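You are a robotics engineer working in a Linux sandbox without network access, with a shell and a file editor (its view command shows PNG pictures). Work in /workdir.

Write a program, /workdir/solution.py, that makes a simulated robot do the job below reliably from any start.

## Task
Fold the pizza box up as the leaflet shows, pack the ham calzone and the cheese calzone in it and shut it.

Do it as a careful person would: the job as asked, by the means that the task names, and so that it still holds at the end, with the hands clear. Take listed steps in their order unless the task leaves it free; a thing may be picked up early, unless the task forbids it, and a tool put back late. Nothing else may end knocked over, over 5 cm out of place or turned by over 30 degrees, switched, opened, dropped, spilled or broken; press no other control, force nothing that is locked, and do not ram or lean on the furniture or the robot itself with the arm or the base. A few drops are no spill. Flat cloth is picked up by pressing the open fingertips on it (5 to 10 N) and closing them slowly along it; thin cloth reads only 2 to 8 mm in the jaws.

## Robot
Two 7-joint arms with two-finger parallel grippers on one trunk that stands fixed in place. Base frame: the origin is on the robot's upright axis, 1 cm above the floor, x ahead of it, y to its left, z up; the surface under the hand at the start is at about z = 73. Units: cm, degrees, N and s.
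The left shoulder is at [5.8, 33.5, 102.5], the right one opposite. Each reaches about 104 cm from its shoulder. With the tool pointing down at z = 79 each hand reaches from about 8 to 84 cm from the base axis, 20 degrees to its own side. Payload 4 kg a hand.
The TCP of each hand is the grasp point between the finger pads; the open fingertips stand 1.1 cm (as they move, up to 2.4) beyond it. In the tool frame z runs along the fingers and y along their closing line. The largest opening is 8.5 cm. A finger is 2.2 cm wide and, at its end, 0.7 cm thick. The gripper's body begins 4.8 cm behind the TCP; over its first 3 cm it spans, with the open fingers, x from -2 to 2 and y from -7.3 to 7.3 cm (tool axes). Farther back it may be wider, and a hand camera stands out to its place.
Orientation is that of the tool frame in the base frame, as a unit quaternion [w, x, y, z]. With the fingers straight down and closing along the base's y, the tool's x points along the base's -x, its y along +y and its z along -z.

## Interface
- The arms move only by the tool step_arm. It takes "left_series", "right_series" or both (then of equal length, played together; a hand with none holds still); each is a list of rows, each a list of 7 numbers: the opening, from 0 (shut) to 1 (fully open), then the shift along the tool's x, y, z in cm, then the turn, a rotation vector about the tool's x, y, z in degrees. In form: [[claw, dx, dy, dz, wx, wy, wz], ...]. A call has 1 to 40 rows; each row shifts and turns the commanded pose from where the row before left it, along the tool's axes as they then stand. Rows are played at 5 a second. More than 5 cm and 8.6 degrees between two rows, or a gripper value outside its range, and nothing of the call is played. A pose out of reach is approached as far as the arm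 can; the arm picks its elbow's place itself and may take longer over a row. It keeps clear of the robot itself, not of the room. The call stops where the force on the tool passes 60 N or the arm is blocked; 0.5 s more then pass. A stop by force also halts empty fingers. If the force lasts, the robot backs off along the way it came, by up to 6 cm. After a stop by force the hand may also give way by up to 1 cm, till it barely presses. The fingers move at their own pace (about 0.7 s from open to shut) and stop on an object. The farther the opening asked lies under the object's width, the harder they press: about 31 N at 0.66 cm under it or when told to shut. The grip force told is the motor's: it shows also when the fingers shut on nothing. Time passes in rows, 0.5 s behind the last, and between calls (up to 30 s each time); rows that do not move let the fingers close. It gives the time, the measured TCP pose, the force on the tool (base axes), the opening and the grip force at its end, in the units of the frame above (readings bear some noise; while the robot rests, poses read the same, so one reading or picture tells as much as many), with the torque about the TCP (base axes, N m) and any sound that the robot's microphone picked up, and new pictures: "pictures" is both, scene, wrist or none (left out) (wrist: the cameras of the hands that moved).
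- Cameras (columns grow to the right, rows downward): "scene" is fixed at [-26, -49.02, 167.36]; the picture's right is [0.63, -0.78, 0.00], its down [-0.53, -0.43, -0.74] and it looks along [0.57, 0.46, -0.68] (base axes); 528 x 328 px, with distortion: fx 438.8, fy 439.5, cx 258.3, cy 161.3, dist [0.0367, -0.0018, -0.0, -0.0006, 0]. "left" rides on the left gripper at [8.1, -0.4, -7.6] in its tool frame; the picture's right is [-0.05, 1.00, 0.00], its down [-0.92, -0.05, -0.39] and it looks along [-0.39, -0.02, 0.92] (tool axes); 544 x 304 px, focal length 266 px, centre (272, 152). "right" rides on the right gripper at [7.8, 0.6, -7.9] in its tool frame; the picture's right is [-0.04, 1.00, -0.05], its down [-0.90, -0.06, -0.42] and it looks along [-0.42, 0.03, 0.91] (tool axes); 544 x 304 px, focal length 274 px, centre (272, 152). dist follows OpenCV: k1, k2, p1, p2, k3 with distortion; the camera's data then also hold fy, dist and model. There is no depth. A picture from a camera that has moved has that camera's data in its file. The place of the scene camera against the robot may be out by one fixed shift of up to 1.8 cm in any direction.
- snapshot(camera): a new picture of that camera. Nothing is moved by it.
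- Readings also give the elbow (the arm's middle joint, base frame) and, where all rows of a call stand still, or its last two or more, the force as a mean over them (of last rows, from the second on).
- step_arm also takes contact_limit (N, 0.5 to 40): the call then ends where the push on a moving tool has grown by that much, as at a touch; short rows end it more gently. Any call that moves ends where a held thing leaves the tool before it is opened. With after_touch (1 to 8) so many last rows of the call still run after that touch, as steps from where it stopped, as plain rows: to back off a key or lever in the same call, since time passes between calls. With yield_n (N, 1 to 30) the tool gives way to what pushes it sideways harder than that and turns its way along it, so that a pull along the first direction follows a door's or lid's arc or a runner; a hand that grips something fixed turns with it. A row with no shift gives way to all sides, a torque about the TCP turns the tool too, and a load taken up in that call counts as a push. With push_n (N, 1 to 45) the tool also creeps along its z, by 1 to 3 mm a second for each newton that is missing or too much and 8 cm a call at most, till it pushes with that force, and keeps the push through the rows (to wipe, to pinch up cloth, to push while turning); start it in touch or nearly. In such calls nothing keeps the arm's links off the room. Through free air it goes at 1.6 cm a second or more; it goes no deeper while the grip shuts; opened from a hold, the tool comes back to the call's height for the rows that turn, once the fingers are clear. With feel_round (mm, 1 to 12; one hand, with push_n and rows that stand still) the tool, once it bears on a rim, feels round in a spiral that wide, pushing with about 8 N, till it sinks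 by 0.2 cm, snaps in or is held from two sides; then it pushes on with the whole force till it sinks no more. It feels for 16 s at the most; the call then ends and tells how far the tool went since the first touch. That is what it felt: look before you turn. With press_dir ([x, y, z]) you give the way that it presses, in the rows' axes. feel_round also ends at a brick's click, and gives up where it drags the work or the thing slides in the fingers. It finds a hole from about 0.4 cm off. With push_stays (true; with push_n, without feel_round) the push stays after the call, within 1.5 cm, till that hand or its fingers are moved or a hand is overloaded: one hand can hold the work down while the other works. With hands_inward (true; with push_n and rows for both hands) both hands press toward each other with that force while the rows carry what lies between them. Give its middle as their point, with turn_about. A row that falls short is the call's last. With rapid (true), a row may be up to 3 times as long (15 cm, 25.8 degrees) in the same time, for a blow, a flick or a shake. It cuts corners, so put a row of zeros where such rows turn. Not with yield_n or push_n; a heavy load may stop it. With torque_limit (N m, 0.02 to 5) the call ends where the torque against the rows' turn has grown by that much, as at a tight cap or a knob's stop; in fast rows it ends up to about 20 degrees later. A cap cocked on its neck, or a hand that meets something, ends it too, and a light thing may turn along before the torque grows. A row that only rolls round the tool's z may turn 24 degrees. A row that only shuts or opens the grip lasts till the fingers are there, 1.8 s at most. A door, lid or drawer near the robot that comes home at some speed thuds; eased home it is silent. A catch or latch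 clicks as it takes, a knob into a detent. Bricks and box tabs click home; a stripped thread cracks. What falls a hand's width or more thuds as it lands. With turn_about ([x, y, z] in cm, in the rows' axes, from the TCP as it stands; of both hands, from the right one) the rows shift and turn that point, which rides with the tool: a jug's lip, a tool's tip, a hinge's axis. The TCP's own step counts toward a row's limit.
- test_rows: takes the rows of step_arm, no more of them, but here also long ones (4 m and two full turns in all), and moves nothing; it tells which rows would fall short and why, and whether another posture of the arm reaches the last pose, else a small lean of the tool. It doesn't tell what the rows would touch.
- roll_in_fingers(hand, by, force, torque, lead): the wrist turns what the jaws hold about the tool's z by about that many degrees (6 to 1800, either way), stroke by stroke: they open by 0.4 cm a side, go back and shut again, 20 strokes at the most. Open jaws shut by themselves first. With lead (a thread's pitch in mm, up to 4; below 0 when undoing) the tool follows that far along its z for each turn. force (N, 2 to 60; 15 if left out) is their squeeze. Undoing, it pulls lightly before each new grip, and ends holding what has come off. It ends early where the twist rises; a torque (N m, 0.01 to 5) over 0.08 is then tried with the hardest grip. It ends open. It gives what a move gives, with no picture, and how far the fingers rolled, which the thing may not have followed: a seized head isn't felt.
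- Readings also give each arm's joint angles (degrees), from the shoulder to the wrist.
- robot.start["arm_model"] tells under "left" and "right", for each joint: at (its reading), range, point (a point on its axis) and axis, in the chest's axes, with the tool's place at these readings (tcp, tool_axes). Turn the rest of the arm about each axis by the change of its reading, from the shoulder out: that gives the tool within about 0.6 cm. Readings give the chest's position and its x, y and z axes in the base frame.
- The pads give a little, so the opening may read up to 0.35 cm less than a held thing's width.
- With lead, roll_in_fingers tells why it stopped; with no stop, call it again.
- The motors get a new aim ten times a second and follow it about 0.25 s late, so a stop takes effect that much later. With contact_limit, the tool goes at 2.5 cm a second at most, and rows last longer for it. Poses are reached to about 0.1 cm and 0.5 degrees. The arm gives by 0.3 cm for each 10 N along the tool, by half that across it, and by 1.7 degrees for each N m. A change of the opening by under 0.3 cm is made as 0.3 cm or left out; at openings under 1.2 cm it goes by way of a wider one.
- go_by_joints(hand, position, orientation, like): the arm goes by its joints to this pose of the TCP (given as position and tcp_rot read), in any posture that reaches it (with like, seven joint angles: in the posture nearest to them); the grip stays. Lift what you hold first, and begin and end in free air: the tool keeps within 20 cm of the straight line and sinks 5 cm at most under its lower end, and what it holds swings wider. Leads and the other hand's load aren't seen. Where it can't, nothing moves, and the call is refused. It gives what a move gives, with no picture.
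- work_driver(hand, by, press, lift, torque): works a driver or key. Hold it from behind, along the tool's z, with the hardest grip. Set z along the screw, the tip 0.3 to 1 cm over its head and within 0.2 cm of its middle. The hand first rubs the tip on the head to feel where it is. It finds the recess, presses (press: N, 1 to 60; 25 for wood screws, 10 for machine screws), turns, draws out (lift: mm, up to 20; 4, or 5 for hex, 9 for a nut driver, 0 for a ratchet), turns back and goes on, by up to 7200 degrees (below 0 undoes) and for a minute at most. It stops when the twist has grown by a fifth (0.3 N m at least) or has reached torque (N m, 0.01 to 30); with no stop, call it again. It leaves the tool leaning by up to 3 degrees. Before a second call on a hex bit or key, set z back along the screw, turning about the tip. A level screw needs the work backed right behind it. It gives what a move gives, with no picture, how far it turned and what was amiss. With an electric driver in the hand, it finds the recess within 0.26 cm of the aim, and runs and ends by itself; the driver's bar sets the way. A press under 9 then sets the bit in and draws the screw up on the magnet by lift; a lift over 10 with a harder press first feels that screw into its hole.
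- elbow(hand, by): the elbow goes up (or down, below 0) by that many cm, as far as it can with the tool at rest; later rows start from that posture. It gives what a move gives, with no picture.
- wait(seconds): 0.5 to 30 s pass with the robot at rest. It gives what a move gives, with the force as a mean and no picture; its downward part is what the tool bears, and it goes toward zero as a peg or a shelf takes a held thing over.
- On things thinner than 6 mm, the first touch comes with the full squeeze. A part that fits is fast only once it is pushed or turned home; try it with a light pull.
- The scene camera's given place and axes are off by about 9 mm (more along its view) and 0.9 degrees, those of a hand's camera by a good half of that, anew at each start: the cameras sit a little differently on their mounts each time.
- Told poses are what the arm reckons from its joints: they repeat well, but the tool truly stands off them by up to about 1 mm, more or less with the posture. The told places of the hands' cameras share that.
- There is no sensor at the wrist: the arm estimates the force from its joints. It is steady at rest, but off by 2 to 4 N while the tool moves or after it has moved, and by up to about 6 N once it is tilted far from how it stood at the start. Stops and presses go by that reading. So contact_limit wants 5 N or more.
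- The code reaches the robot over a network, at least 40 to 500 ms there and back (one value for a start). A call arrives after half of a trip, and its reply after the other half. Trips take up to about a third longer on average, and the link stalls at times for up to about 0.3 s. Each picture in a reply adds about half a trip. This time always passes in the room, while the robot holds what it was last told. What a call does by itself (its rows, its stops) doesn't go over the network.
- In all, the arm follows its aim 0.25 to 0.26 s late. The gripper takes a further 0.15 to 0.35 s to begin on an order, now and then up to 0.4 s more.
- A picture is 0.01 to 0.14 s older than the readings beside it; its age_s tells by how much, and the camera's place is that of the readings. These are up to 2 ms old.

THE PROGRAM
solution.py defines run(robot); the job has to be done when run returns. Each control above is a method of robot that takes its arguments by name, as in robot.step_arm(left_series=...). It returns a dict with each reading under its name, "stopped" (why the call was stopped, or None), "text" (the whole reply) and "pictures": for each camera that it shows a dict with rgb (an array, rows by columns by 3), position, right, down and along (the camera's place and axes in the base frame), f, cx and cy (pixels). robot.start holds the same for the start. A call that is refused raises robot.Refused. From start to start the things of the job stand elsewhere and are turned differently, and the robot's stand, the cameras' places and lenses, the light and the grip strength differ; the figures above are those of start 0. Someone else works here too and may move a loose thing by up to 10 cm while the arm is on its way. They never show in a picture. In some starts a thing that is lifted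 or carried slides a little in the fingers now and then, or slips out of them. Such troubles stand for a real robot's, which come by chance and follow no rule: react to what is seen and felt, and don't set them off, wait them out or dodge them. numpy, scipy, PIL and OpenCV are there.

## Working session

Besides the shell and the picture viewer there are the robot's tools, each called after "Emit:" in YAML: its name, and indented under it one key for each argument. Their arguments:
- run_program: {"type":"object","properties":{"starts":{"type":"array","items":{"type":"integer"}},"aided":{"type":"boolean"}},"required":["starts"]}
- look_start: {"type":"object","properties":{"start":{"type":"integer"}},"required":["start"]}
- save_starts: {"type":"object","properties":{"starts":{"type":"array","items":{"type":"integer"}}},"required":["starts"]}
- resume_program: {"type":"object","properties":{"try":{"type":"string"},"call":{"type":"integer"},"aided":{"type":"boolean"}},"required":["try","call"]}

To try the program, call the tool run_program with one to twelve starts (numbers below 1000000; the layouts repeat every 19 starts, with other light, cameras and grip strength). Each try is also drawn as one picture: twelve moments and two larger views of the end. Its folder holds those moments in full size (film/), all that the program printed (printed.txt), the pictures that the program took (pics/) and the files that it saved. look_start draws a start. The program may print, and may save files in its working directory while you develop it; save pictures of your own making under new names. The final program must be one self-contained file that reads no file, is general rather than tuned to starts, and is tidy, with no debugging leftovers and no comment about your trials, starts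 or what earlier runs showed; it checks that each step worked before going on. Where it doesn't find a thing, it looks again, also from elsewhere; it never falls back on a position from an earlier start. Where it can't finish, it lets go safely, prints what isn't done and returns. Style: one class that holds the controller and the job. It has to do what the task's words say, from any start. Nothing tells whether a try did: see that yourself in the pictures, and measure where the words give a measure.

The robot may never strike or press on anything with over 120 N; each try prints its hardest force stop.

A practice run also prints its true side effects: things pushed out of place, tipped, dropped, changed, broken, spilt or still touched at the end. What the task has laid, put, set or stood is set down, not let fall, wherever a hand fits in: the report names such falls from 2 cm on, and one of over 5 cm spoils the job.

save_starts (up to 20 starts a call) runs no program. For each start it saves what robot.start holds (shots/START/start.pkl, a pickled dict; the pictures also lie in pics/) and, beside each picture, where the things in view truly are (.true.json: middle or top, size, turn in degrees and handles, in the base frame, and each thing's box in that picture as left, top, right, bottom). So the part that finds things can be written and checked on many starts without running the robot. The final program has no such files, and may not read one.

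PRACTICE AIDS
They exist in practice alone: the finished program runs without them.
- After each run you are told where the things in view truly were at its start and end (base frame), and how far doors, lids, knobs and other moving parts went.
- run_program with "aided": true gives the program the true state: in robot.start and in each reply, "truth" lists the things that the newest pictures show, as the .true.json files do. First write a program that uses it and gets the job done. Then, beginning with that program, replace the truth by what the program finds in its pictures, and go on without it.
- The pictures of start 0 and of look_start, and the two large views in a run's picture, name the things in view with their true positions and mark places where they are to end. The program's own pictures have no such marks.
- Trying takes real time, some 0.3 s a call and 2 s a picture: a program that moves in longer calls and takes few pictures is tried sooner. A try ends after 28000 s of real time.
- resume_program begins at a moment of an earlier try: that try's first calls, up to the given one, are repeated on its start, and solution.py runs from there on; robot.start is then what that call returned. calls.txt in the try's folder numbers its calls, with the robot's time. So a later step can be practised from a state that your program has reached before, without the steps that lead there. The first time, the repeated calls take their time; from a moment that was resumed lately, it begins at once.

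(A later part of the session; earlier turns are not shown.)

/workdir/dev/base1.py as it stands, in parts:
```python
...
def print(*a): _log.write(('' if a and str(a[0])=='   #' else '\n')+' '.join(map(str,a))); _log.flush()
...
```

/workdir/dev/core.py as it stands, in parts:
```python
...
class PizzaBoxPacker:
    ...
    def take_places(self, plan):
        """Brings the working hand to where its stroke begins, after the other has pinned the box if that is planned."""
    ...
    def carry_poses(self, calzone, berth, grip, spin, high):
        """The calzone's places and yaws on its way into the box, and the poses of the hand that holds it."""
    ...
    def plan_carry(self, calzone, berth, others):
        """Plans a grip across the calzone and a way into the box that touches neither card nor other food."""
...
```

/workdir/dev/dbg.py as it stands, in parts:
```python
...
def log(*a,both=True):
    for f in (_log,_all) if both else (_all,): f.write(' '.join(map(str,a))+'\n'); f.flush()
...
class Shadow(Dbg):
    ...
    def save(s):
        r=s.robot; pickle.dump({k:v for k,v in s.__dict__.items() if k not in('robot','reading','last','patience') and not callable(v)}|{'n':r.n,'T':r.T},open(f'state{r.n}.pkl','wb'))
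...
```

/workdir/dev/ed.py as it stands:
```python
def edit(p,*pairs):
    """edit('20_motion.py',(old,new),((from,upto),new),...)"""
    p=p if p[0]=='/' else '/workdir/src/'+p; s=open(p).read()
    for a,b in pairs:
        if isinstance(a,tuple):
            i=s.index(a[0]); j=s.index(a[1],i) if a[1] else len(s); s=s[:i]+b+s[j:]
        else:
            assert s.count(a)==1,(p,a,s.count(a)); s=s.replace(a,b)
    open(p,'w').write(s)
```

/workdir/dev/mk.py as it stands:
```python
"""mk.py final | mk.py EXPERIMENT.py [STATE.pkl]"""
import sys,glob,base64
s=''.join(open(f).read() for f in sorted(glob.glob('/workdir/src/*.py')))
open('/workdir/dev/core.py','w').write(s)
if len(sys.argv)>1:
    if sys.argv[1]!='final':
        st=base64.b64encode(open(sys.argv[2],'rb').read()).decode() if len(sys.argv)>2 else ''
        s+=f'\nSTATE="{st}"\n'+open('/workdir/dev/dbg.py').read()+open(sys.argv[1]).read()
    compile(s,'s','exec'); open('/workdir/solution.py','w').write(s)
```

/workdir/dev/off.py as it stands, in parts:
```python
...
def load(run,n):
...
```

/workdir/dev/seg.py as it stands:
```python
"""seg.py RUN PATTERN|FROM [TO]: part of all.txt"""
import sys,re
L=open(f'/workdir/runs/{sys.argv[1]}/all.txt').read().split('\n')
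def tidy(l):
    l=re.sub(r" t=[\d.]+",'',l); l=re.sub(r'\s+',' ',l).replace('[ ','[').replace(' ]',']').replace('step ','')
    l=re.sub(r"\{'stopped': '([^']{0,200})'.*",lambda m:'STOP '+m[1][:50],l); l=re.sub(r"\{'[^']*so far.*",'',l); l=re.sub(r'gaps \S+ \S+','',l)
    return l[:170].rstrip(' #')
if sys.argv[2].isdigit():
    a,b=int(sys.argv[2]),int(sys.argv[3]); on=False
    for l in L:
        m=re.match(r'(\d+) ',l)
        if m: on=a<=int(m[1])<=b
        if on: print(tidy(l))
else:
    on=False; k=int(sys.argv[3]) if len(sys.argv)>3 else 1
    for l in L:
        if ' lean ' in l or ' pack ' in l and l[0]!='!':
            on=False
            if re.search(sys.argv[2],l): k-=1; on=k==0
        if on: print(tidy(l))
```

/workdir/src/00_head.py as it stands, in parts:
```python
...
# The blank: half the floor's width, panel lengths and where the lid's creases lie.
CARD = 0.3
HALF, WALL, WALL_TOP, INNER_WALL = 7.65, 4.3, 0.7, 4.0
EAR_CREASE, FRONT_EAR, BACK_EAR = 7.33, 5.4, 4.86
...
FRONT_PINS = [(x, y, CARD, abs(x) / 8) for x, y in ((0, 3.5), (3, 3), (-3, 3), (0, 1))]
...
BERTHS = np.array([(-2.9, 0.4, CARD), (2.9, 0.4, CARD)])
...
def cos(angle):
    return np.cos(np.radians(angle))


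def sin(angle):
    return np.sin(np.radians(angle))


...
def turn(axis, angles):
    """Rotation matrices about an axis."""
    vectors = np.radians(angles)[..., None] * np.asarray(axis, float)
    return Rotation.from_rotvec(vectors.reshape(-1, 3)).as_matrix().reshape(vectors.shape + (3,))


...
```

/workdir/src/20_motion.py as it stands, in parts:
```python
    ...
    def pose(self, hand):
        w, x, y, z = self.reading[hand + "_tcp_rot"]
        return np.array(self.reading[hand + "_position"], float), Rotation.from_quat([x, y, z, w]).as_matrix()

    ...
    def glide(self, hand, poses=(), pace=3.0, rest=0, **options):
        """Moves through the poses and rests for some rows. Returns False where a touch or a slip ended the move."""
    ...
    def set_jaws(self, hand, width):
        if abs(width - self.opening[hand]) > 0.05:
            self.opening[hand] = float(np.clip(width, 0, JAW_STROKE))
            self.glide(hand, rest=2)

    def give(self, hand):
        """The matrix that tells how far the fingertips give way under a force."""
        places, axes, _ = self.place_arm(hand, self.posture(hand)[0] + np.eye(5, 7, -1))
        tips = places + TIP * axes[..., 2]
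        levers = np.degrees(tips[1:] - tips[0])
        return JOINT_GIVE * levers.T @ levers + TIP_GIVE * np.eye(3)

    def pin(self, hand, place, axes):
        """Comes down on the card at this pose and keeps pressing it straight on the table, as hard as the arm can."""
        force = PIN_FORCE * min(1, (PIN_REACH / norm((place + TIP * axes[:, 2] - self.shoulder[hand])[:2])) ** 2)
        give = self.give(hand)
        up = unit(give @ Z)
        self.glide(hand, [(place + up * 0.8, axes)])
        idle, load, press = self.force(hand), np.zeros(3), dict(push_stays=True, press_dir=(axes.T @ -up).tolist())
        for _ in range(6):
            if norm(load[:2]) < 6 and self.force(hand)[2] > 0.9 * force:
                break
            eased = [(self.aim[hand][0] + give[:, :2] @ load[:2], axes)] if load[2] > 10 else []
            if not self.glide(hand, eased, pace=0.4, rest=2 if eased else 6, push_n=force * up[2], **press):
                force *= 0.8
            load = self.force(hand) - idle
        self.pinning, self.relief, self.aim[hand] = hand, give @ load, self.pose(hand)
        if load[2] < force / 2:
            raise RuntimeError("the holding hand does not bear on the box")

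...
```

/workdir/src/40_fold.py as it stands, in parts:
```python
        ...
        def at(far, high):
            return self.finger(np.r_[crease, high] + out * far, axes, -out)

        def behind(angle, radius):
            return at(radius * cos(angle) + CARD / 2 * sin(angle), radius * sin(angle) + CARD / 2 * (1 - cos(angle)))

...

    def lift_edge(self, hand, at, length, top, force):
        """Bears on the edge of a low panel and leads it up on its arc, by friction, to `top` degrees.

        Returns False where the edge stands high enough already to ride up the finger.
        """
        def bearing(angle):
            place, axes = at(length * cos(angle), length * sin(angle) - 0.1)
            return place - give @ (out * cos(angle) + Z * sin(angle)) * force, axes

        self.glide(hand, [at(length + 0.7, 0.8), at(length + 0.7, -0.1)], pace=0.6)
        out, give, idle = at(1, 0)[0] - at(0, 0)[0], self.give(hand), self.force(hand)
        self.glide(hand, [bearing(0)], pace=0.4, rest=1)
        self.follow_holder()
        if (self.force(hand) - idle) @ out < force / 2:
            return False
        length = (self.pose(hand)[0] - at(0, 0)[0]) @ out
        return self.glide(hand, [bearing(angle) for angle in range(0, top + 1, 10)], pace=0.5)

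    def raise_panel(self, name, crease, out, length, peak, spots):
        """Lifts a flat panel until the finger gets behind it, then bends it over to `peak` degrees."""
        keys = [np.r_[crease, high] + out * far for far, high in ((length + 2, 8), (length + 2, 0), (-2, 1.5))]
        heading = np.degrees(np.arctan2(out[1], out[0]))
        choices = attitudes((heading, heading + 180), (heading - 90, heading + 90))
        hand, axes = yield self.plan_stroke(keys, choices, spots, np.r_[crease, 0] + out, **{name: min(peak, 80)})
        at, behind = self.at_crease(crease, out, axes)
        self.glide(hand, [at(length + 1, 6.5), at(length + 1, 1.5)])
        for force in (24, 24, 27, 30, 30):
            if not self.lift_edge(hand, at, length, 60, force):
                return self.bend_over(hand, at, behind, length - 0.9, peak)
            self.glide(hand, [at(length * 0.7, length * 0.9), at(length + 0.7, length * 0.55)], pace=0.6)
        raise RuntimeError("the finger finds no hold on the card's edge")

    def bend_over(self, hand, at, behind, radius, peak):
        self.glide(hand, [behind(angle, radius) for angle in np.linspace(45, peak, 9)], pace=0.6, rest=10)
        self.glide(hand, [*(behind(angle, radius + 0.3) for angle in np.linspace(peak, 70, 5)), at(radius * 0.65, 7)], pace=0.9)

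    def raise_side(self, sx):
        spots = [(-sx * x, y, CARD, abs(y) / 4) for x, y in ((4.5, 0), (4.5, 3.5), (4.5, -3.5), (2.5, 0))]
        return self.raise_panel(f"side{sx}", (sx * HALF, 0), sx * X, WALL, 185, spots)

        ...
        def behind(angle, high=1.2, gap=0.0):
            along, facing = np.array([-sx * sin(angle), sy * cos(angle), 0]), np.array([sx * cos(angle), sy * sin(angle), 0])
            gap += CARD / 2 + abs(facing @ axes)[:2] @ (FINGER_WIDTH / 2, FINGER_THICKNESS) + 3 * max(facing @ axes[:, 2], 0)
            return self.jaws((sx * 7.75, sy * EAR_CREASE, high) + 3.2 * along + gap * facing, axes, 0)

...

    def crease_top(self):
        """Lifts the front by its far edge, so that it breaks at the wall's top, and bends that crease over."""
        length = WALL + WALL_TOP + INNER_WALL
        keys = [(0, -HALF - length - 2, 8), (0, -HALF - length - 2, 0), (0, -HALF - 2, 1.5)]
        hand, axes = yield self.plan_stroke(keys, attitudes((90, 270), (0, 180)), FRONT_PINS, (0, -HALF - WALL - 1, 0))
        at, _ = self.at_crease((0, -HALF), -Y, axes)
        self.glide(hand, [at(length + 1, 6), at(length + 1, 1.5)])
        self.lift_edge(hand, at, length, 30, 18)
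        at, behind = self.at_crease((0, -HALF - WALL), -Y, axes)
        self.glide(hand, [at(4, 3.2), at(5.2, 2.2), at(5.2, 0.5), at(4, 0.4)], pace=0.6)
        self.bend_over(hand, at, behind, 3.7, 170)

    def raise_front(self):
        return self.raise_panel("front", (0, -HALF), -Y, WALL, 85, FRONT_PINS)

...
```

Emit:
resume_program:
  try: "058_start29"
  call: 16
  aided: true

```text
start 29: the program ran to its end; ended at 748 s after 324 calls; force stops 0; side effects: calzone broken; picture: runs/066_start29/film.png
truly, at the start (base frame, cm): pizza box middle [50.1, 11.2, 73.7], turned -59.0 degrees; ham calzone middle [65.9, -8.0, 75.9], turned -34.0 degrees; pizza box inside top [50.3, 11.3, 73.8], turned -59.0 degrees; cheese calzone middle [74.9, -9.8, 75.9], turned 115.0 degrees; pizza box right front ear middle [46.6, -2.4, 73.7], turned to -0.0 degrees (shut 90.0, open 0.0); pizza box left back ear middle [53.4, 24.7, 73.7], turned to 0.0 degrees (shut 90.0, open 0.0); pizza box left side middle [45.0, 19.6, 73.7], turned to 0.0 degrees (shut 90.0, open 0.0); baking board middle [70.3, -9.8, 74.1], turned -98.0 degrees; pizza box right side middle [55.2, 2.8, 73.7], turned to 0.0 degrees (shut 90.0, open 0.0); pizza box left lid wing middle [62.2, 28.8, 73.7], turned to 0.0 degrees (shut 90.0, open 0.0); pizza box back wall middle [58.5, 16.3, 73.7], turned to -0.0 degrees (shut 90.0, open 0.0); pizza box left front ear middle [36.5, 14.4, 73.7], turned to -0.0 degrees (shut 90.0, open 0.0); pizza box inner wall middle [37.5, 3.6, 73.7], turned to -0.0 degrees (shut 90.0, open 0.0); pizza box wall top middle [39.6, 4.8, 73.7], turned to -0.0 degrees (shut 90.0, open 0.0); pizza box front wall middle [41.7, 6.1, 73.7], turned to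 -0.0 degrees (shut 90.0, open 0.0); pizza box lid middle [66.5, 21.1, 73.7], turned to 0.0 degrees (shut 90.0, open 0.0)
truly, at the end (base frame, cm): pizza box middle [47.4, -1.7, 73.7], turned 9.0 degrees; ham calzone middle [66.1, -7.7, 75.9], turned -34.0 degrees; pizza box inside top [47.4, -1.5, 73.8], turned 9.0 degrees; cheese calzone middle [74.9, -9.8, 75.9], turned 115.0 degrees; baking board middle [70.3, -9.8, 74.1], turned -98.0 degrees; pizza box right side middle [55.0, -0.5, 75.8], turned to 89.8 degrees (shut 90.0, open 0.0); pizza box wall top middle [48.6, -8.9, 78.0], turned to 94.9 degrees (shut 90.0, open 0.0); pizza box front wall middle [48.6, -9.3, 75.9], turned to 89.4 degrees (shut 90.0, open 0.0); pizza box inner wall middle [48.5, -8.6, 75.8], turned to 84.1 degrees (shut 90.0, open 0.0); pizza box lid flap middle [45.0, 13.2, 91.4], turned to 55.4 degrees (shut 90.0, open 0.0); pizza box right back ear middle [51.4, 6.6, 75.8], turned to 86.0 degrees (shut 90.0, open 0.0); pizza box right lid wing middle [52.7, 11.3, 84.3], turned to 87.8 degrees (shut 90.0, open 0.0); pizza box back wall middle [45.9, 7.4, 75.2], turned to 45.3 degrees (shut 90.0, open 0.0); pizza box left side middle [39.9, -2.9, 75.8], turned to 89.9 degrees (shut 90.0, open 0.0); pizza box lid middle [45.3, 11.5, 83.4], turned to 22.7 degrees (shut 90.0, open 0.0); pizza box left back ear middle [41.1, 4.9, 75.8], turned to 86.1 degrees (shut 90.0, open 0.0)
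truly, parts that move: pizza box right front ear turns from 90 (shut) to 0 (open) degrees: -0 at the start, -77.6 to 153.9 on the way, 89.5 at the end; pizza box left back ear turns from 90 (shut) to 0 (open) degrees: 0 at the start, -78.9 to 156.4 on the way, 86.1 at the end; pizza box left side turns from 90 (shut) to 0 (open) degrees: 0 at the start, 0 to 161.3 on the way, 89.9 at the end; pizza box right side turns from 90 (shut) to 0 (open) degrees: 0 at the start, 0 to 160.5 on the way, 89.8 at the end; pizza box left lid wing turns from 90 (shut) to 0 (open) degrees: 0 at the start, 0 to 161.9 on the way, 90 at the end; pizza box back wall turns from 90 (shut) to 0 (open) degrees: -0 at the start, -0.1 to 90.6 on the way, 45.3 at the end; pizza box left front ear turns from 90 (shut) to 0 (open) degrees: -0 at the start, -78.9 to 153.9 on the way, 89.5 at the end; pizza box inner wall turns from 90 (shut) to 0 (open) degrees: -0 at the start, -0 to 106.5 on the way, 84.1 at the end
```

```bash
cd /workdir && python3 dev/brief.py; python3 dev/seg.py 066_start29 17 40 | grep -v "go_b\|snap" | cut -c1-110; python3 dev/seg.py 066_start29 crease_top | grep -v "go_b\|snap" | cut -c1-110; python3 dev/seg.py 066_start29 "panel front" | grep -v "go_b\|snap" | cut -c1-110;  python3 dev/seg.py 066_start29 "wing" | grep -v "go_b\|snap" | cut -c1-110; python3 dev/seg.py 066_start29 " pack" | cut -c1-160
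```

```text
--- 066 29 L10: <ins144 0.88 [0.0, 0.1, 0.3] WT=92/84 IW=0/9> <ins169 0.93 [0.0, 0.2, 0.5] WT=92/75 IW=0/8> click <ins200 0.84 [0.0, 0.1, 0.4] WT=95/85 IW=84/94> 223wing-1:c6 246flap:c6 <ins272 0.65 [0.1, 0.0, 0.3] WT=95/85 IW=84/94> <ins292 0.76 [0.1, 0.1, 0.0] WT=95/85 IW=84/94> 312MOVE[48,-1,9] 328pack
   !! 339 a calzone slipped from the fingers < pack_one pack_one
  
17 wait # piz[50.1 11.2 73.7 -59. 0.] ham[65.9 -8. 75.9 -34. 0.] che[74.9 -9.8 75.9 115. 0.]
17 raise_panel side-1 l c2.2 lean 0 26
 track 19 1.01 moved[-0.2 0. -0.1] err[-0.1 -0.1 -0.5]
20 r[3.4 -0. 1.6] F[-1 0 0]
21 r[3.6 -0.2 0.6] F[1 -5 33]
22 r[3.6 -0.2 0.6] F[-1 -1 38]
 track 25 0.99 moved[0.1 0.1 0.1] err[-0.1 0. -0.4]
26 l[-14.1 -0.1 1.5] F[2 0 -1]
27 l[-13.8 -0.1 0.1] F[1 0 2]
28 l[-12.9 -0. 0.1] F[-22 0 3]
29 l[-11.5 -0.1 3.] F[-22 0 11] pin[0.3 0. 0.] # LS=43 piz[50.3 10.9 73.7 -59. 0.]
30 l[-13.8 -0.1 2.5] F[2 -1 -1] # LS=18
31 l[-13.8 -0.1 0.] F[1 0 1]
32 l[-12.5 0. 0.1] F[-15 -1 2]
33 l[-10.5 -0.1 2.5] F[-6 1 0] pin[0. 0. 0.] # LS=66
34 l[-13.8 -0. 2.4] F[2 -1 0] # LS=31
35 l[-13.9 -0. 0.1] F[0 0 1]
36 l[-12.1 0. 0.4] F[-17 1 6] # LS=37
37 l[-9.9 -0.3 1.8] F[-3 1 -3] # LS=75
38 l[-13.8 -0.1 2.5] F[1 -1 0] # LS=36
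39 l[-13.8 -0. 0.1] F[0 -2 2]
40 l[-11.2 0. 0.4] F[-5 0 0] # LS=56
125 crease_top r c1.1 lean 0 14
 track 127 0.97 moved[0.1 0.2 0.] err[-0.1 0.3 -0.3]
128 l[1.3 2.8 1.3] F[0 -3 -2]
129 l[1.2 2.7 0.4] F[1 -3 36]
 track 132 0.76 moved[-0.4 -0.5 0.] err[0.2 -0.3 -0.3]
133 r[0. -18.7 1.6] F[0 -1 -2]
134 r[0. -18.4 -0.] F[1 0 0]
135 r[-0. -17.5 0.1] F[0 -15 2]
136 r[0.1 -15.3 4.1] F[0 -1 -1] # WT=7 IW=5
137 r[0.1 -17.4 0.5] F[0 -4 0]
138 r[0.1 -9.4 1.1] F[0 -2 3] # LFE=104 RFE=104 WT=152 IW=18
139 r[0.1 -15.4 7.1] F[-1 0 -1] # LFE=83 RFE=83 WT=84 IW=9
140 l[0.9 3.3 1.2] F[1 -1 -3]
141 l[0.9 3.2 8.1] F[1 -1 -1]
 inspect 144 0.88 err[0. 0.1 -0.3] WT=92/84 IW=0/9
144 raise_panel front r c1.4 lean 0 26
 track 146 1.02 moved[-0.2 -0. 0.2] err[-0. -0.1 -0.1]
147 l[0.5 2.6 1.6] F[3 -3 -1]
148 l[0.3 2.5 0.6] F[-1 -6 36]
 track 151 0.81 moved[0.1 -0.2 -0.4] err[0.2 -0.1 -0.5]
152 r[0. -14. 1.5] F[-1 0 0]
153 r[-0. -13.7 0.] F[0 0 2]
154 r[0.1 -12.7 0.1] F[1 -19 2] pin[0. 0.3 -0.] # WT=104 piz[50.1 11.2 73.7 -60. 0.]
155 r[0.1 -11.6 3.1] F[1 -22 15] pin[-0. 0.1 0.] # FW=45 WT=93
156 r[0. -13.7 2.5] F[1 0 0] # FW=20 WT=85
157 r[0. -13.7 0.1] F[1 0 1]
158 r[0.1 -12.6 0.5] F[1 -20 7] # FW=24 WT=92
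159 r[0.1 -10.4 2.4] F[-1 -4 1] # LFE=86 RFE=85 FW=66 WT=83
160 r[0.1 -13.8 2.5] F[0 1 -1] # LFE=83 RFE=83 FW=30
161 r[0. -13.7 0.1] F[0 0 1]
162 r[0.1 -11.4 0.5] F[0 -5 2] # FW=52
163 r[0.1 -9.2 3.6] F[0 -3 0] # LFE=94 RFE=99 FW=83 WT=75
164 r[0.1 -10.9 7.1] F[0 1 -1] # LFE=83 RFE=83 FW=44
165 l[-0.2 1.9 1.3] F[2 -2 -3] # piz[49.8 11.2 73.7 -60. 0.]
166 l[-0.2 1.9 8.1] F[2 -3 -2]
 inspect 169 0.93 err[-0. 0.2 -0.5] FW=42/44 WT=92/75 IW=0/8
200 raise_panel wing1 r c3.7 lean 28 14
 track 202 0.89 moved[-0.1 0. 0.2] err[-0.1 0.1 -0.2]
203 l[-2.6 19.6 1.3] F[2 -2 -2]
204 l[-2.8 19.4 0.5] F[0 -6 33]
205 l[-2.8 19.4 0.5] F[2 -1 38]
 track 208 0.63 moved[0.3 -0.2 0.8] err[0.2 0.2 0.6]
209 r[12.6 20.7 1.9] F[0 0 -2]
210 r[12.4 20.6 0.3] F[-1 1 -1]
211 r[11.7 20.6 0.3] F[23 1 0]
212 r[11.3 20.4 1.5] F[21 6 0] pin[-0.2 -0. 0.] # RW=20 piz[49.5 11.6 73.7 -61. 0.]
213 r[12.3 20.5 2.2] F[0 0 -1] # RW=8
214 r[12.3 20.6 0.2] F[2 0 0]
215 r[11.6 20.6 0.3] F[22 -1 1]
216 r[10.6 20.5 2.3] F[17 3 8] pin[0. 0. 0.] # RW=52
217 r[12.3 20.5 2.2] F[0 1 0] # RW=42
218 r[12.3 20.5 0.2] F[0 1 1]
219 r[9. 20.6 0.9] F[5 0 7] # RW=82
220 r[6. 20.6 1.4] F[4 -1 2] # RW=158
221 r[9.9 20.5 7.2] F[1 1 0] # RW=88
222 l[-2.7 19.2 1.4] F[1 -1 -2]
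223 l[-2.7 19.3 8.1] F[1 -1 -2]
328 pack [66. -8. 74.5] 324 -2.9 r c2.2 (np.float64(-45.28398154646328), 6.3)
329 go_b l[2.6 26.6 31.6] F[-1 -3 -1]
330 go_b r[17.5 -9.1 10.] F[0 0 -1]
331 r[17.4 -9.1 10.5] F[0 0 -1] w6.19 g0
332 snap t=None
333 r[17.4 -9.1 4.5] F[1 -1 -1] w6.19 g0
334 r[17.4 -9.2 1.6] F[0 0 -1] w6.19 g0
335 r[17.4 -9.2 1.4] F[0 0 -1] w5.2 g0
336 r[17.4 -9.2 1.3] F[0 0 -1] w4.73 g0
337 r[17.4 -9.1 1.2] F[0 0 -1] w4.32 g0 # STOP stopped in row 2 (right hand): the held thing left
338 r[17.4 -9.2 1.2] F[0 0 -2] w4.52 g2 # STOP stopped in row 2 (right hand): the held thing left
339 r[17.4 -9.1 5.3] F[0 -1 -1] w3.85 g0 # ham[66.1 -7.7 75.9 -34. 0.] STOP stopped in row 5 (right hand): the held thing left
!! 339 a calzone slipped from the fingers < pack_one pack_one
340 snap t=None
```

```bash
cd /workdir && ls runs/066_start29/pics | tail -4; tail -8 runs/066_start29/calls.txt | cut -c1-250; grep "^33[789]" runs/066_start29/all.txt | cut -c1-300; for s in 22 24 25 29 33; do echo == $s; for k in 1 2 3; do python3 dev/seg.py 058_start$s " pack" $k | grep " w[0-9]\| pack" | cut -c1-130| tail -n +1 | grep -v "w6\.[12]"; done; done
```

```text
380_right.json
380_right.png
388_scene.json
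388_scene.png
333 737.4 s step_arm
334 739.5 s step_arm
335 740.9 s step_arm
336 742.3 s step_arm
337 744.3 s step_arm
338 746.4 s step_arm
339 747.9 s step_arm
340 748.0 s snapshot
337 step t=744.3 r[17.4 -9.1  1.2] F[ 0  0 -1] w4.32 g0  #  {'stopped': 'stopped in row 2 (right hand): the held thing left the tool; the commanded pose is now the'}
338 step t=746.4 r[17.4 -9.2  1.2] F[ 0  0 -2] w4.52 g2  #  {'stopped': 'stopped in row 2 (right hand): the held thing left the tool; the commanded pose is now the'}
339 step t=747.9 r[17.4 -9.1  5.3] F[ 0 -1 -1] w3.85 g0  # ham[ 66.1  -7.7  75.9 -34.    0. ] {'stopped': 'stopped in row 5 (right hand): the held thing left the tool; the commanded pose is now the'}
== 22
401 pack [76.2 6.5 74.7] 300 2.9 l c4.0 (np.float64(-108.93723147532967), 6.3)
407 l[-4.6 -17.8 1.6] F[0 -1 1] w5.21 g0
408 l[-4.6 -17.8 1.5] F[0 -1 2] w4.73 g1
409 l[-4.6 -17.9 1.5] F[0 -1 3] w3.89 g17 # ham[76.3 6.1 75.9 -60. 4.]
410 l[-4.6 -17.8 2.2] F[0 -1 1] w4.15 g0 # ham[76.3 6.2 75.9 -60. 1.] STOP stopped in row 1 (left hand): the held thing left
!! 410 a calzone slipped from the fingers < pack_one pack_one
411 l[-4.6 -17.8 2.3] F[0 0 0] w5.09 g0
412 l[-4.5 -17.8 8.3] F[1 1 2] w5.09 g0
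419 pack [76.6 6.2 74.7] 300 2.9 l c4.7 (np.float64(-108.80130575100162), 6.3)
425 l[-4.4 -17.9 1.6] F[0 0 2] w5.21 g0
426 l[-4.4 -17.9 1.5] F[0 0 2] w4.73 g0
427 l[-4.4 -17.9 1.5] F[0 0 3] w4.27 g1
428 l[-4.4 -17.9 1.5] F[0 0 2] w3.96 g7
429 l[2.9 0.7 0.8] F[0 -1 0] w3.96 g6 # ham[56.9 9.8 75.2 -169. 1.]
430 l[2.9 0.6 0.9] F[0 -1 0] w4.92 g0
431 l[3. 0.6 5.] F[0 -1 -1] w4.92 g0
432 l[3. 0.6 8.3] F[-2 0 0] w4.92 g0
439 pack [83.8 8.8 74.7] 291 -2.9 l c7.3 (np.float64(-99.83650086370531), 6.3)
445 l[-3.6 -25.6 2.1] F[1 1 3] w5.23 g0
446 l[-3.6 -25.7 2.] F[1 1 2] w4.63 g0 # che[83.9 8.7 75.9 -70. 0.]
447 l[-3.6 -25.7 2.] F[2 1 3] w4.25 g0 # che[84.1 8.7 75.9 -70. 1.] STOP stopped in row 2 (left hand): the held thing left
448 l[-3.6 -25.7 2.1] F[2 1 3] w3.96 g5
449 l[-2.8 0.9 3.4] F[0 -2 0] w3.96 g4 # che[58. 3.8 77.3 -170. 2.]
450 l[-2.9 0.9 1.4] F[0 0 0] w3.96 g4 # che[58. 3.8 75.3 -170. 2.]
451 l[-2.8 0.9 1.6] F[0 0 0] w4.85 g0 # che[58. 3.7 75.3 -170. 0.]
452 l[-2.9 0.8 5.6] F[1 -1 0] w4.85 g0
453 l[-2.9 0.8 8.2] F[-1 -1 -1] w4.85 g0
== 24
397 pack [68.7 -9.6 75.6] 48 -2.9 r c2.5 (np.float64(52.860935714994554), 6.3)
404 r[4.1 -20.4 1.3] F[-1 2 0] w5.27 g0
405 r[4.1 -20.4 1.2] F[-2 2 0] w4.68 g0
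406 r[4.1 -20.4 1.2] F[-2 2 1] w4.25 g4
407 r[-2.9 0.4 0.5] F[0 2 -1] w4.25 g4 # BW=47 che[58. 9.4 76.2 101. 0.]
408 r[-2.9 0.4 0.6] F[0 2 -1] w5.21 g0
409 r[-2.9 0.3 4.7] F[0 2 -2] w5.21 g0
410 r[-2.9 0.3 8.3] F[0 3 -1] w5.21 g0
416 pack [57.6 -10.7 75.6] 21 2.9 l c2.5 (np.float64(79.85304326956327), 6.3)
424 l[-7.3 -19.4 1.4] F[0 -2 2] w5.24 g0
425 l[-7.3 -19.4 1.3] F[0 -2 2] w4.68 g0
426 l[-7.3 -19.4 1.3] F[0 -3 4] w4.28 g4
427 l[-0.6 -6.6 6.5] F[0 -2 1] w4.15 g0 # WT=92 piz[61.1 10. 74.8 11. 0.] ham[62.3 -0.3 79.3 86. 27.] che[58. 9.6 76.2 102. 0.] ST
!! 427 a calzone slipped from the fingers < pack_one pack_one
428 l[-0.6 -6.6 6.7] F[0 -2 1] w5.08 g0 # ham[62.3 -0.3 79.2 86. 29.]
429 l[-0.6 -6.6 8.3] F[1 1 1] w5.08 g0
435 pack [61.8 1.5 75.6] 90 2.9 l c2.7 (np.float64(11.279663676048926), 6.3)
!! 439 a calzone is not where it was < pack_one pack_one
== 25
357 pack [41.3 -10.3 75.9] 57 -2.9 r c2.4 (np.float64(-28.284284746097114), 6.3)
364 r[21.6 -13.9 1.3] F[0 0 0] w5.21 g0
365 r[21.6 -13.9 1.3] F[0 0 0] w4.71 g0 # che[41.3 -10.1 77.2 57. 0.]
366 r[21.6 -14. 1.2] F[0 0 -1] w4.64 g2 # STOP stopped in row 2 (right hand): the held thing left
367 r[21.6 -13.9 1.2] F[-1 0 0] w3.8 g8
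368 r[-2.9 0.4 2.5] F[0 -1 -1] w3.8 g7 # che[42.1 18.4 78.5 29. 1.]
369 r[-2.9 0.4 0.5] F[-1 0 -1] w3.8 g7 # che[42.1 18.3 76.5 29. 1.]
370 r[-2.9 0.4 0.6] F[-1 0 0] w4.71 g0
371 r[-2.9 0.4 4.7] F[-1 -1 -2] w4.75 g0
372 r[-3. 0.4 8.2] F[0 -2 -1] w4.71 g0
378 pack [51.5 -8.1 75.9] 126 2.9 l c3.2 (np.float64(82.58329579694583), 6.3)
385 l[24.8 -4.1 1.6] F[2 0 0] w5.21 g0
386 l[24.8 -4.1 1.5] F[2 0 1] w4.71 g0
387 l[24.8 -4.2 1.4] F[2 0 1] w4.26 g1 # ham[51.3 -8.4 77.2 126. 1.] STOP stopped in row 2 (left hand): the held thing left
388 l[24.8 -4.2 1.4] F[2 -1 1] w4.07 g0 # ham[51.2 -8.6 77.1 126. 1.] STOP stopped in row 2 (left hand): the held thing left
389 l[24.9 -4.2 3.4] F[1 -1 -1] w3.72 g0 # STOP stopped in row 3 (left hand): the held thing left
!! 389 a calzone slipped from the fingers < pack_one pack_one
390 l[24.9 -4.2 3.5] F[1 -1 -1] w4.6 g0
391 l[24.9 -4.2 8.2] F[1 -2 0] w4.6 g0
400 pack [51.2 -8.4 75.9] 123 2.9 l c3.2 (np.float64(85.32320782932914), 6.3)
407 l[25. -4.2 1.6] F[0 -1 0] w5.24 g0
408 l[25. -4.2 1.5] F[0 -1 0] w4.64 g0
409 l[25. -4.2 1.4] F[0 -1 0] w4.26 g0
410 l[25. -4.2 1.4] F[1 -2 2] w3.72 g3 # ham[51. -8.7 77.2 124. 1.]
411 l[25. -4.2 3.8] F[1 -1 0] w3.91 g0 # STOP stopped in row 3 (left hand): the held thing left
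!! 411 a calzone slipped from the fingers < pack_one pack_one
== 29
363 pack [66. -7.9 74.5] 324 -2.9 r c2.4 (np.float64(-71.13659441816881), 6.3)
369 r[20.6 0.6 1.4] F[0 1 -1] w5.25 g0
370 r[20.6 0.6 1.3] F[-1 1 0] w4.68 g1 # ham[66. -7.8 75.9 -34. 0.]
371 r[20.6 0.6 1.3] F[-1 0 2] w4.29 g5
372 r[-2.9 0.4 0.6] F[-1 -1 -1] w4.24 g5 # ham[43.6 -1.1 75.1 -108. 0.]
373 r[-2.9 0.4 0.7] F[-1 -1 -1] w5.12 g0
374 r[-2.9 0.4 4.8] F[0 0 0] w5.12 g0
375 r[-2.9 0.4 8.4] F[1 0 0] w5.12 g0
387 pack [74.8 -9.9 74.5] 114 2.9 r c4.1 (np.float64(-41.16996863787264), 6.3)
393 r[29.9 1.1 1.7] F[1 0 0] w5.2 g0
394 r[29.9 1.1 1.6] F[0 0 0] w4.73 g0
395 r[29.9 1.1 1.6] F[1 0 0] w4.29 g2
396 r[29.8 1.2 1.6] F[0 -1 1] w4.03 g6 # che[75. -9.7 75.9 115. 3.]
397 r[2.9 0.4 2.8] F[0 0 -1] w3.95 g7 # che[49.3 -2.5 77.1 74. 3.]
398 r[2.9 0.4 0.8] F[0 1 -1] w3.95 g7 # che[49.3 -2.6 75.1 74. 3.]
399 r[2.9 0.4 1.] F[0 1 -1] w4.91 g0 # che[49.3 -2.6 75.1 74. 0.]
400 r[2.9 0.5 5.] F[1 -1 0] w4.91 g0
401 r[2.9 0.5 8.3] F[0 0 -3] w4.91 g0
== 33
421 pack [55.3 15.6 75.7] 51 -2.9 l c1.8 (np.float64(5.122141665321067), 6.3)
427 l[19.4 -12.4 1.3] F[-1 1 0] w5.21 g0
428 l[19.4 -12.4 1.3] F[-1 1 0] w4.73 g1
429 l[19.4 -12.4 1.2] F[-1 1 2] w4.27 g4
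430 l[-2.9 0.4 2.5] F[0 1 1] w4.25 g4 # che[44. 38.5 78.4 57. 1.]
431 l[-2.9 0.4 0.6] F[0 0 1] w4.25 g4 # che[44. 38.5 76.4 57. 1.]
432 l[-2.9 0.4 0.7] F[0 0 2] w5.11 g0
433 l[-2.8 0.4 4.8] F[0 0 -1] w5.11 g0
434 l[-2.8 0.5 8.4] F[-1 0 -2] w5.11 g0
439 pack [54.4 5.4 75.7] 186 2.9 l c5.7 (np.float64(49.931463266381286), 6.3)
445 l[24.4 -21.4 1.7] F[-1 0 1] w5.23 g0
446 l[24.4 -21.4 1.6] F[-1 0 1] w4.63 g0
447 l[24.4 -21.4 1.6] F[-1 0 1] w4.2 g0 # ham[54.5 5.1 77. -175. 1.] STOP stopped in row 2 (left hand): the held thing left
448 l[24.4 -21.4 1.7] F[-1 0 1] w4.85 g0 # ham[54.5 5.1 77. -175. 3.]
449 l[24.4 -21.4 2.2] F[0 0 0] w3.84 g0 # ham[54.5 4.9 77. -175. 2.] STOP stopped in row 1 (left hand): the held thing left
!! 449 a calzone slipped from the fingers < pack_one pack_one
450 l[24.4 -21.4 2.4] F[0 0 0] w4.75 g0
451 l[23.8 -20.8 8.2] F[0 1 2] w4.73 g0
456 pack [54.6 5. 75.7] 186 2.9 l c5.9 (np.float64(50.217438644682545), 6.3)
462 l[24.5 -21.6 1.7] F[-1 0 0] w5.16 g0
463 l[24.5 -21.6 1.6] F[-1 0 0] w4.68 g0
464 l[24.5 -21.6 1.5] F[-1 0 0] w4.15 g0
465 l[24.5 -21.6 1.5] F[-1 0 0] w3.89 g2
466 l[4.1 -0.9 6.7] F[-1 0 0] w3.89 g2 # ham[49.1 33.5 82.3 -128. 2.]
467 l[2.9 0.3 0.9] F[-1 1 0] w3.89 g2 # ham[48.8 35.1 76.4 -125. 2.]
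468 l[2.9 0.4 1.] F[-1 0 -1] w4.85 g0
469 l[2.9 0.4 5.] F[0 0 -1] w4.85 g0
470 l[2.9 0.4 8.3] F[0 0 0] w4.85 g0
```

```bash
cd /workdir && python3 - <<'E'
from PIL import Image
import glob
F=sorted(glob.glob('runs/066_start29/pics/*.png'))[-4:]
print(F)
a=Image.open(F[-2]).convert('RGB').resize((1088,608),Image.BICUBIC)
a.save('v/a.png')
E
cat dev/pack_aided.py | head -50; cat dev/x2.py | head -40
```

```text
['runs/066_start29/pics/373_left.png', 'runs/066_start29/pics/376_right.png', 'runs/066_start29/pics/380_right.png', 'runs/066_start29/pics/388_scene.png']
def pack(s):
    h='right'; s.unpin(); s.rise('right',16); s.rise('left',20); s.find_box_again()
    for name,sx in (('ham calzone',-1),('cheese calzone',1)):
        t=s.robot.T[name]; c=s.to_box([*t['centre'][:2],t['foot_top_z'][0]+.25]); yaw=t['yaw']-s.box[2]
        O=[(yaw+a,b) for a in (0,180) for b in (90,270)]
        K=[[s.jaws(c+Z*10,attitude(a),7)[:2],s.jaws(c,attitude(a),5)[:2]] for a,b in O]
        w=s.postures(h,np.array([[p[0] for p in k] for k in K]),np.array([[p[1] for p in k] for k in K]),[abs((a-b+180)%360-180)/90 for a,b in O])
        a,b=O[w.index[0]]
        s.travel(h,K[w.index[0]][0],w.swivels[0],w.balls[0]); s.set_jaws(h,7)
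        s.glide(h,[s.jaws(c,attitude(a),5)[:2]],pace=1.5); s.robot.loud=True; s.set_jaws(h,5.2); s.set_jaws(h,4.15)
        s.glide(h,[s.jaws(c+Z*8,attitude(a),5)[:2]],pace=1.5)
        s.robot.loud=False; g=np.array([sx*2.9,.2,.6])
        s.glide(h,[s.jaws(g+Z*9,attitude(b),5)[:2]]); s.glide(h,[s.jaws(g,attitude(b),5)[:2]],pace=1)
        s.set_jaws(h,5.1); s.rise(h,12)
    s.mark('packed')

class Exp(Shadow):
    def raise_panel(self, name, crease, out, length, peak, spots):
        keys = [np.r_[crease, high] + out * far for far, high in ((length + 2, 8), (length + 2, 0), (-2, 1.5))]
        heading = np.degrees(np.arctan2(out[1], out[0]))
        choices = attitudes((heading, heading + 180), (heading - 90, heading + 90))
        hand, axes = yield self.plan_stroke(keys, choices, spots, np.r_[crease, 0] + out, **{name: 80})
        at, behind = self.at_crease(crease, out, axes)
        self.glide(hand, [at(length + 1, 6.5), at(length + 1, 0.8)])
        angle = max(self.folds[name], 0)
        high = max(length * sin(angle) - 0.7, -0.05)
        for top in (40, 60):
            if angle < top - 25:
                self.glide(hand, [at(length + 0.6, 0.8), at(length + 0.6, high)], pace=0.6)
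                radius = np.hypot(self.bear_on_edge(hand, at, length * cos(angle) - 1.1, high), high)
                self.glide(hand, [at(radius * cos(a), radius * sin(a) + min(a, 20) / 50)
                                  for a in np.linspace(angle + 10, top, top // 10)], pace=0.5)
                self.glide(hand, [at(length * cos(top - 15), length * top / 66), at(length + 0.5, length * top / 110)], pace=0.6)
        self.robot.loud=True
        self.glide(hand, [at(length + 0.4, 0.6), at(length * 0.85, 0.6),
                          *(behind(a, length - 0.9) for a in np.linspace(45, 150, 9))], pace=0.6)
        for a in (160,170,180,190)+((200,210) if name=='side1' else ()):
            self.glide(hand, [behind(a, length - 0.6)], pace=0.3)
        self.glide(hand,rest=10); self.snap(hand)
        self.glide(hand, [*(behind(a, length - 0.6) for a in np.linspace(180, 70, 6)), at(length * 0.5, 7)], pace=0.9)
        self.robot.loud=False

def main(robot):
    s=Exp(robot)
    s.fold(STAGES[0])
```

View /workdir/v/a.png

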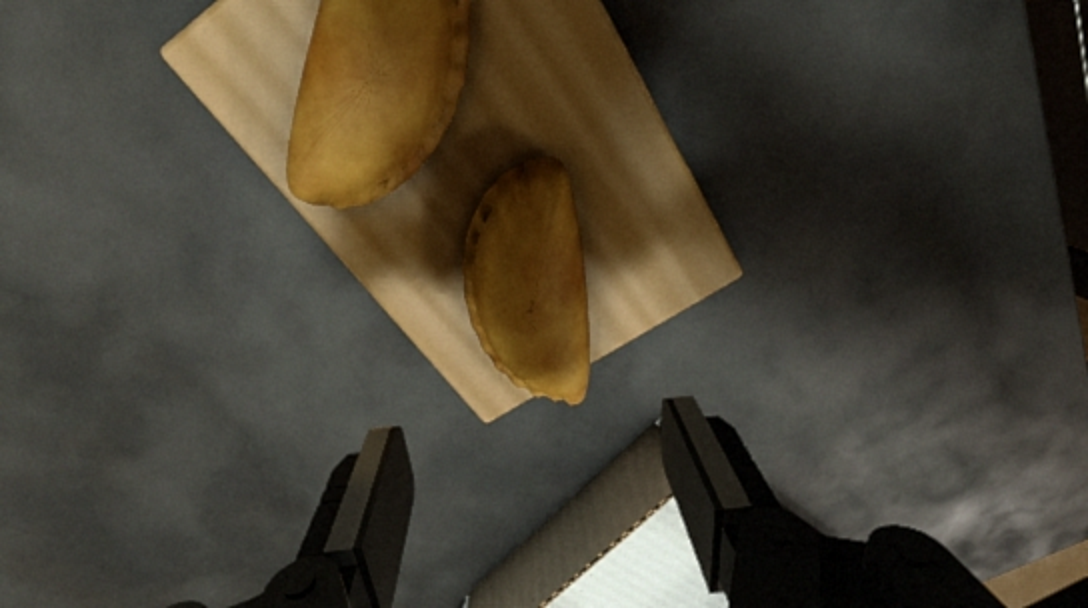

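```bash
cd /workdir/dev && python3 - <<'E'
from ed import edit
edit('20_motion.py',
 ("        self.pinning, self.relief, self.aim[hand] = hand, give @ load, self.pose(hand)\n",
  "        self.relief = place + up * 0.8 - self.aim[hand][0] + give[:, 2] * load[2]\n        self.pinning, self.aim[hand] = hand, self.pose(hand)\n"))
edit('40_fold.py',
 ("            return place - give @ (out * cos(angle) + Z * sin(angle)) * force, axes\n",
  "            push = turn(np.cross(out, Z), angle) @ (Z * CREASE_TORQUE / length * min(angle / 20, 1) - out * force)\n            return place + give @ push, axes\n"),
 ("def lift_edge(self, hand, at, length, top, force):","def lift_edge(self, hand, at, length, force):"),
 ("on its arc, by friction, to `top` degrees.","on its arc by friction."),
 ("range(0, top + 1, 10)","range(0, 61, 10)"),
 ("(24, 24, 27, 30, 30)","(18, 18, 20, 24, 28, 28)"),
 ("self.lift_edge(hand, at, length, 60, force)","self.lift_edge(hand, at, length, force)"),
 ("                return self.bend_over(hand, at, behind, length - 0.9, peak)\n","                break\n"),
 (('        raise RuntimeError("the finger finds no hold',"    def raise_side"),'''        else:
            raise RuntimeError("the finger finds no hold on the card's edge")
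        self.glide(hand, [behind(angle, length - 0.9) for angle in np.linspace(45, peak, 9)], pace=0.6, rest=10)
        self.glide(hand, [*(behind(angle, length - 0.6) for angle in np.linspace(peak, 70, 5)), at(length / 2, 7)], pace=0.9)

'''),
 (("    def crease_top","    def raise_front"),'''    def crease_top(self):
        """Lifts the wall's top and the inner wall as one piece, which breaks the crease nearer the front wall."""
        return self.raise_panel("top", (0, -HALF - WALL), -Y, WALL_TOP + INNER_WALL, 170, FRONT_PINS)

'''))
edit('00_head.py',("CARD = 0.3\n","CARD, CREASE_TORQUE = 0.3, 28\n"))
E
ls ../runs/066_start29/state*; cat > x1.py <<'E'

def main(robot):
    s=Shadow(robot); h='right'
    s.obstacles={k:v for k,v in s.obstacles.items() if 'food' not in k}
    def true(name):
        t=s.robot.T[name]; return SimpleNamespace(place=np.array([*t['centre'][:2],s.table+1]),yaw=t['yaw'])
    log(s.robot.T['ham calzone'],s.robot.T['baking board'],s.table)
    c=true('ham calzone'); plan=s.plan_carry(c,BERTHS[0],[true('cheese calzone')]); s.take_places(plan); h=plan.hand
    def st(): r=s.reading; return f" {r[h+'_width']:.2f}/{r[h+'_finger_force']:.1f}/{r[h+'_wrist_force'][2]:.0f}"+'!'*bool(r['stopped'])
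    for dz in (-.2,-.1,0,.1,.3,.6,-.2,0):
        p,a=s.carry_poses(true('ham calzone'),BERTHS[0],*plan.tag)[1][1]; p=p+Z*dz
        s.set_jaws(h,6.2); s.glide(h,[(p+Z*2,a)]); s.glide(h,[(p,a)],pace=.5); o=f'{dz+.2:.1f}'
        for w in (5.4,5,4.6,4.2):
            s.set_jaws(h,w); o+=st()
        s.glide(h,rest=3); o+=st()
        s.glide(h,[(p+Z*1.2,a)],pace=.3); o+=' up'+st()+f" z{s.robot.T['ham calzone']['centre'][2]} tilt{s.robot.T['ham calzone']['tilt']}"
        s.glide(h,[(p,a)],pace=.3); log(o)
E
cd ..; python3 dev/mk.py dev/x1.py $(ls runs/066_start29/state3*|tail -1)
```

```text
../runs/066_start29/state125.pkl
../runs/066_start29/state144.pkl
../runs/066_start29/state169.pkl
../runs/066_start29/state200.pkl
../runs/066_start29/state272.pkl
../runs/066_start29/state292.pkl
../runs/066_start29/state309.pkl
../runs/066_start29/state323.pkl
../runs/066_start29/state325.pkl
../runs/066_start29/state69.pkl
```

Emit:
resume_program:
  try: "066_start29"
  call: 325
  aided: true

```text
start 29: the program ran to its end; ended at 837 s after 83 calls; force stops 0; side effects: calzone broken; calzone is still touched; picture: runs/067_start29/film.png
truly, at the start (base frame, cm): pizza box middle [50.1, 11.2, 73.7], turned -59.0 degrees; ham calzone middle [65.9, -8.0, 75.9], turned -34.0 degrees; pizza box inside top [50.3, 11.3, 73.8], turned -59.0 degrees; cheese calzone middle [74.9, -9.8, 75.9], turned 115.0 degrees; pizza box right front ear middle [46.6, -2.4, 73.7], turned to -0.0 degrees (shut 90.0, open 0.0); pizza box left back ear middle [53.4, 24.7, 73.7], turned to 0.0 degrees (shut 90.0, open 0.0); pizza box left side middle [45.0, 19.6, 73.7], turned to 0.0 degrees (shut 90.0, open 0.0); baking board middle [70.3, -9.8, 74.1], turned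 -98.0 degrees; pizza box right side middle [55.2, 2.8, 73.7], turned to 0.0 degrees (shut 90.0, open 0.0); pizza box left lid wing middle [62.2, 28.8, 73.7], turned to 0.0 degrees (shut 90.0, open 0.0); pizza box back wall middle [58.5, 16.3, 73.7], turned to -0.0 degrees (shut 90.0, open 0.0); pizza box left front ear middle [36.5, 14.4, 73.7], turned to -0.0 degrees (shut 90.0, open 0.0); pizza box inner wall middle [37.5, 3.6, 73.7], turned to -0.0 degrees (shut 90.0, open 0.0); pizza box wall top middle [39.6, 4.8, 73.7], turned to -0.0 degrees (shut 90.0, open 0.0); pizza box front wall middle [41.7, 6.1, 73.7], turned to -0.0 degrees (shut 90.0, open 0.0); pizza box lid middle [66.5, 21.1, 73.7], turned to 0.0 degrees (shut 90.0, open 0.0)
truly, at the end (base frame, cm): pizza box middle [47.4, -1.7, 73.7], turned 9.0 degrees; ham calzone middle [66.0, -7.8, 75.9], turned -34.0 degrees; pizza box inside top [47.4, -1.5, 73.8], turned 9.0 degrees; cheese calzone middle [74.9, -9.8, 75.9], turned 115.0 degrees; baking board middle [70.3, -9.8, 74.1], turned -98.0 degrees; pizza box right side middle [55.0, -0.5, 75.8], turned to 89.8 degrees (shut 90.0, open 0.0); pizza box lid flap middle [45.0, 13.2, 91.4], turned to 55.4 degrees (shut 90.0, open 0.0); pizza box front wall middle [48.6, -9.3, 75.9], turned to 89.4 degrees (shut 90.0, open 0.0); pizza box wall top middle [48.6, -8.9, 78.0], turned to 94.9 degrees (shut 90.0, open 0.0); pizza box inner wall middle [48.5, -8.6, 75.8], turned to 84.1 degrees (shut 90.0, open 0.0); pizza box left lid wing middle [38.4, 9.0, 84.3], turned to 90.0 degrees (shut 90.0, open 0.0); pizza box right back ear middle [51.4, 6.6, 75.8], turned to 86.0 degrees (shut 90.0, open 0.0); pizza box lid middle [45.3, 11.5, 83.4], turned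 to 22.7 degrees (shut 90.0, open 0.0); pizza box right lid wing middle [52.7, 11.3, 84.3], turned to 87.8 degrees (shut 90.0, open 0.0); pizza box back wall middle [45.9, 7.4, 75.2], turned to 45.3 degrees (shut 90.0, open 0.0); pizza box left side middle [39.9, -2.9, 75.8], turned to 89.9 degrees (shut 90.0, open 0.0)
truly, parts that move: pizza box right front ear turns from 90 (shut) to 0 (open) degrees: -0 at the start, -77.6 to 153.9 on the way, 89.5 at the end; pizza box left back ear turns from 90 (shut) to 0 (open) degrees: 0 at the start, -78.9 to 156.4 on the way, 86.1 at the end; pizza box left side turns from 90 (shut) to 0 (open) degrees: 0 at the start, 0 to 161.3 on the way, 89.9 at the end; pizza box right side turns from 90 (shut) to 0 (open) degrees: 0 at the start, 0 to 160.5 on the way, 89.8 at the end; pizza box left lid wing turns from 90 (shut) to 0 (open) degrees: 0 at the start, 0 to 161.9 on the way, 90 at the end; pizza box back wall turns from 90 (shut) to 0 (open) degrees: -0 at the start, -0.1 to 90.6 on the way, 45.3 at the end; pizza box left front ear turns from 90 (shut) to 0 (open) degrees: -0 at the start, -78.9 to 153.9 on the way, 89.5 at the end; pizza box inner wall turns from 90 (shut) to 0 (open) degrees: -0 at the start, -0 to 106.5 on the way, 84.1 at the end
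```

```bash
cd /workdir && cat runs/067*/log.txt | cut -c1-700
```

```text
{'name': 'ham calzone', 'centre': [65.9, -8.0, 75.9], 'size': [10.4, 4.8, 2.5], 'yaw': -34.0, 'tilt': 0, 'foot_top_z': [74.6, 77.1]} {'name': 'baking board', 'centre': [70.3, -9.8, 74.1], 'size': [13.0, 18.3, 1.1], 'yaw': -98.0, 'tilt': 0, 'foot_top_z': [73.5, 74.6]} 73.49
0.0 5.41/0.0/-1 4.99/0.0/-1 4.63/0.8/-0 4.32/1.0/3 4.29/2.0/0! up 4.24/1.1/-1 z77.0 tilt0
0.1 5.43/0.0/-1 5.04/0.0/-1 4.63/0.1/-1 4.21/1.8/1 4.21/2.3/2 up 4.21/0.6/-2 z77.0 tilt0
0.2 5.49/0.0/-0 5.07/0.0/-0 4.55/0.1/-0 4.24/1.7/-0 4.24/1.7/0 up 4.24/1.6/-3 z77.0 tilt0
0.3 5.41/0.0/-1 4.99/0.0/-1 4.60/0.0/-1 4.29/1.2/-0 4.29/1.1/-0 up 4.29/1.0/-2 z77.0 tilt0
0.5 5.43/0.0/-1 5.04/0.1/-1 4.63/0.0/-1 4.29/0.3/-1 4.29/0.6/-1 up 4.24/0.1/-0 z75.9 tilt0
0.8 5.49/0.1/-0 5.07/0.1/-1 4.55/0.1/-0 4.16/0.1/-0 4.16/0.1/-1 up 4.16/0.1/-2 z75.9 tilt0
0.0 5.49/0.1/-1 5.07/0.1/-1 4.55/0.3/-0 4.24/1.7/0 4.24/1.8/1 up 4.24/1.3/-1 z76.9 tilt0
0.2 5.41/0.1/0 4.99/0.0/-0 4.60/0.1/-0 4.29/1.4/0 4.29/1.7/1 up 4.24/0.9/-2 z77.0 tilt0
```

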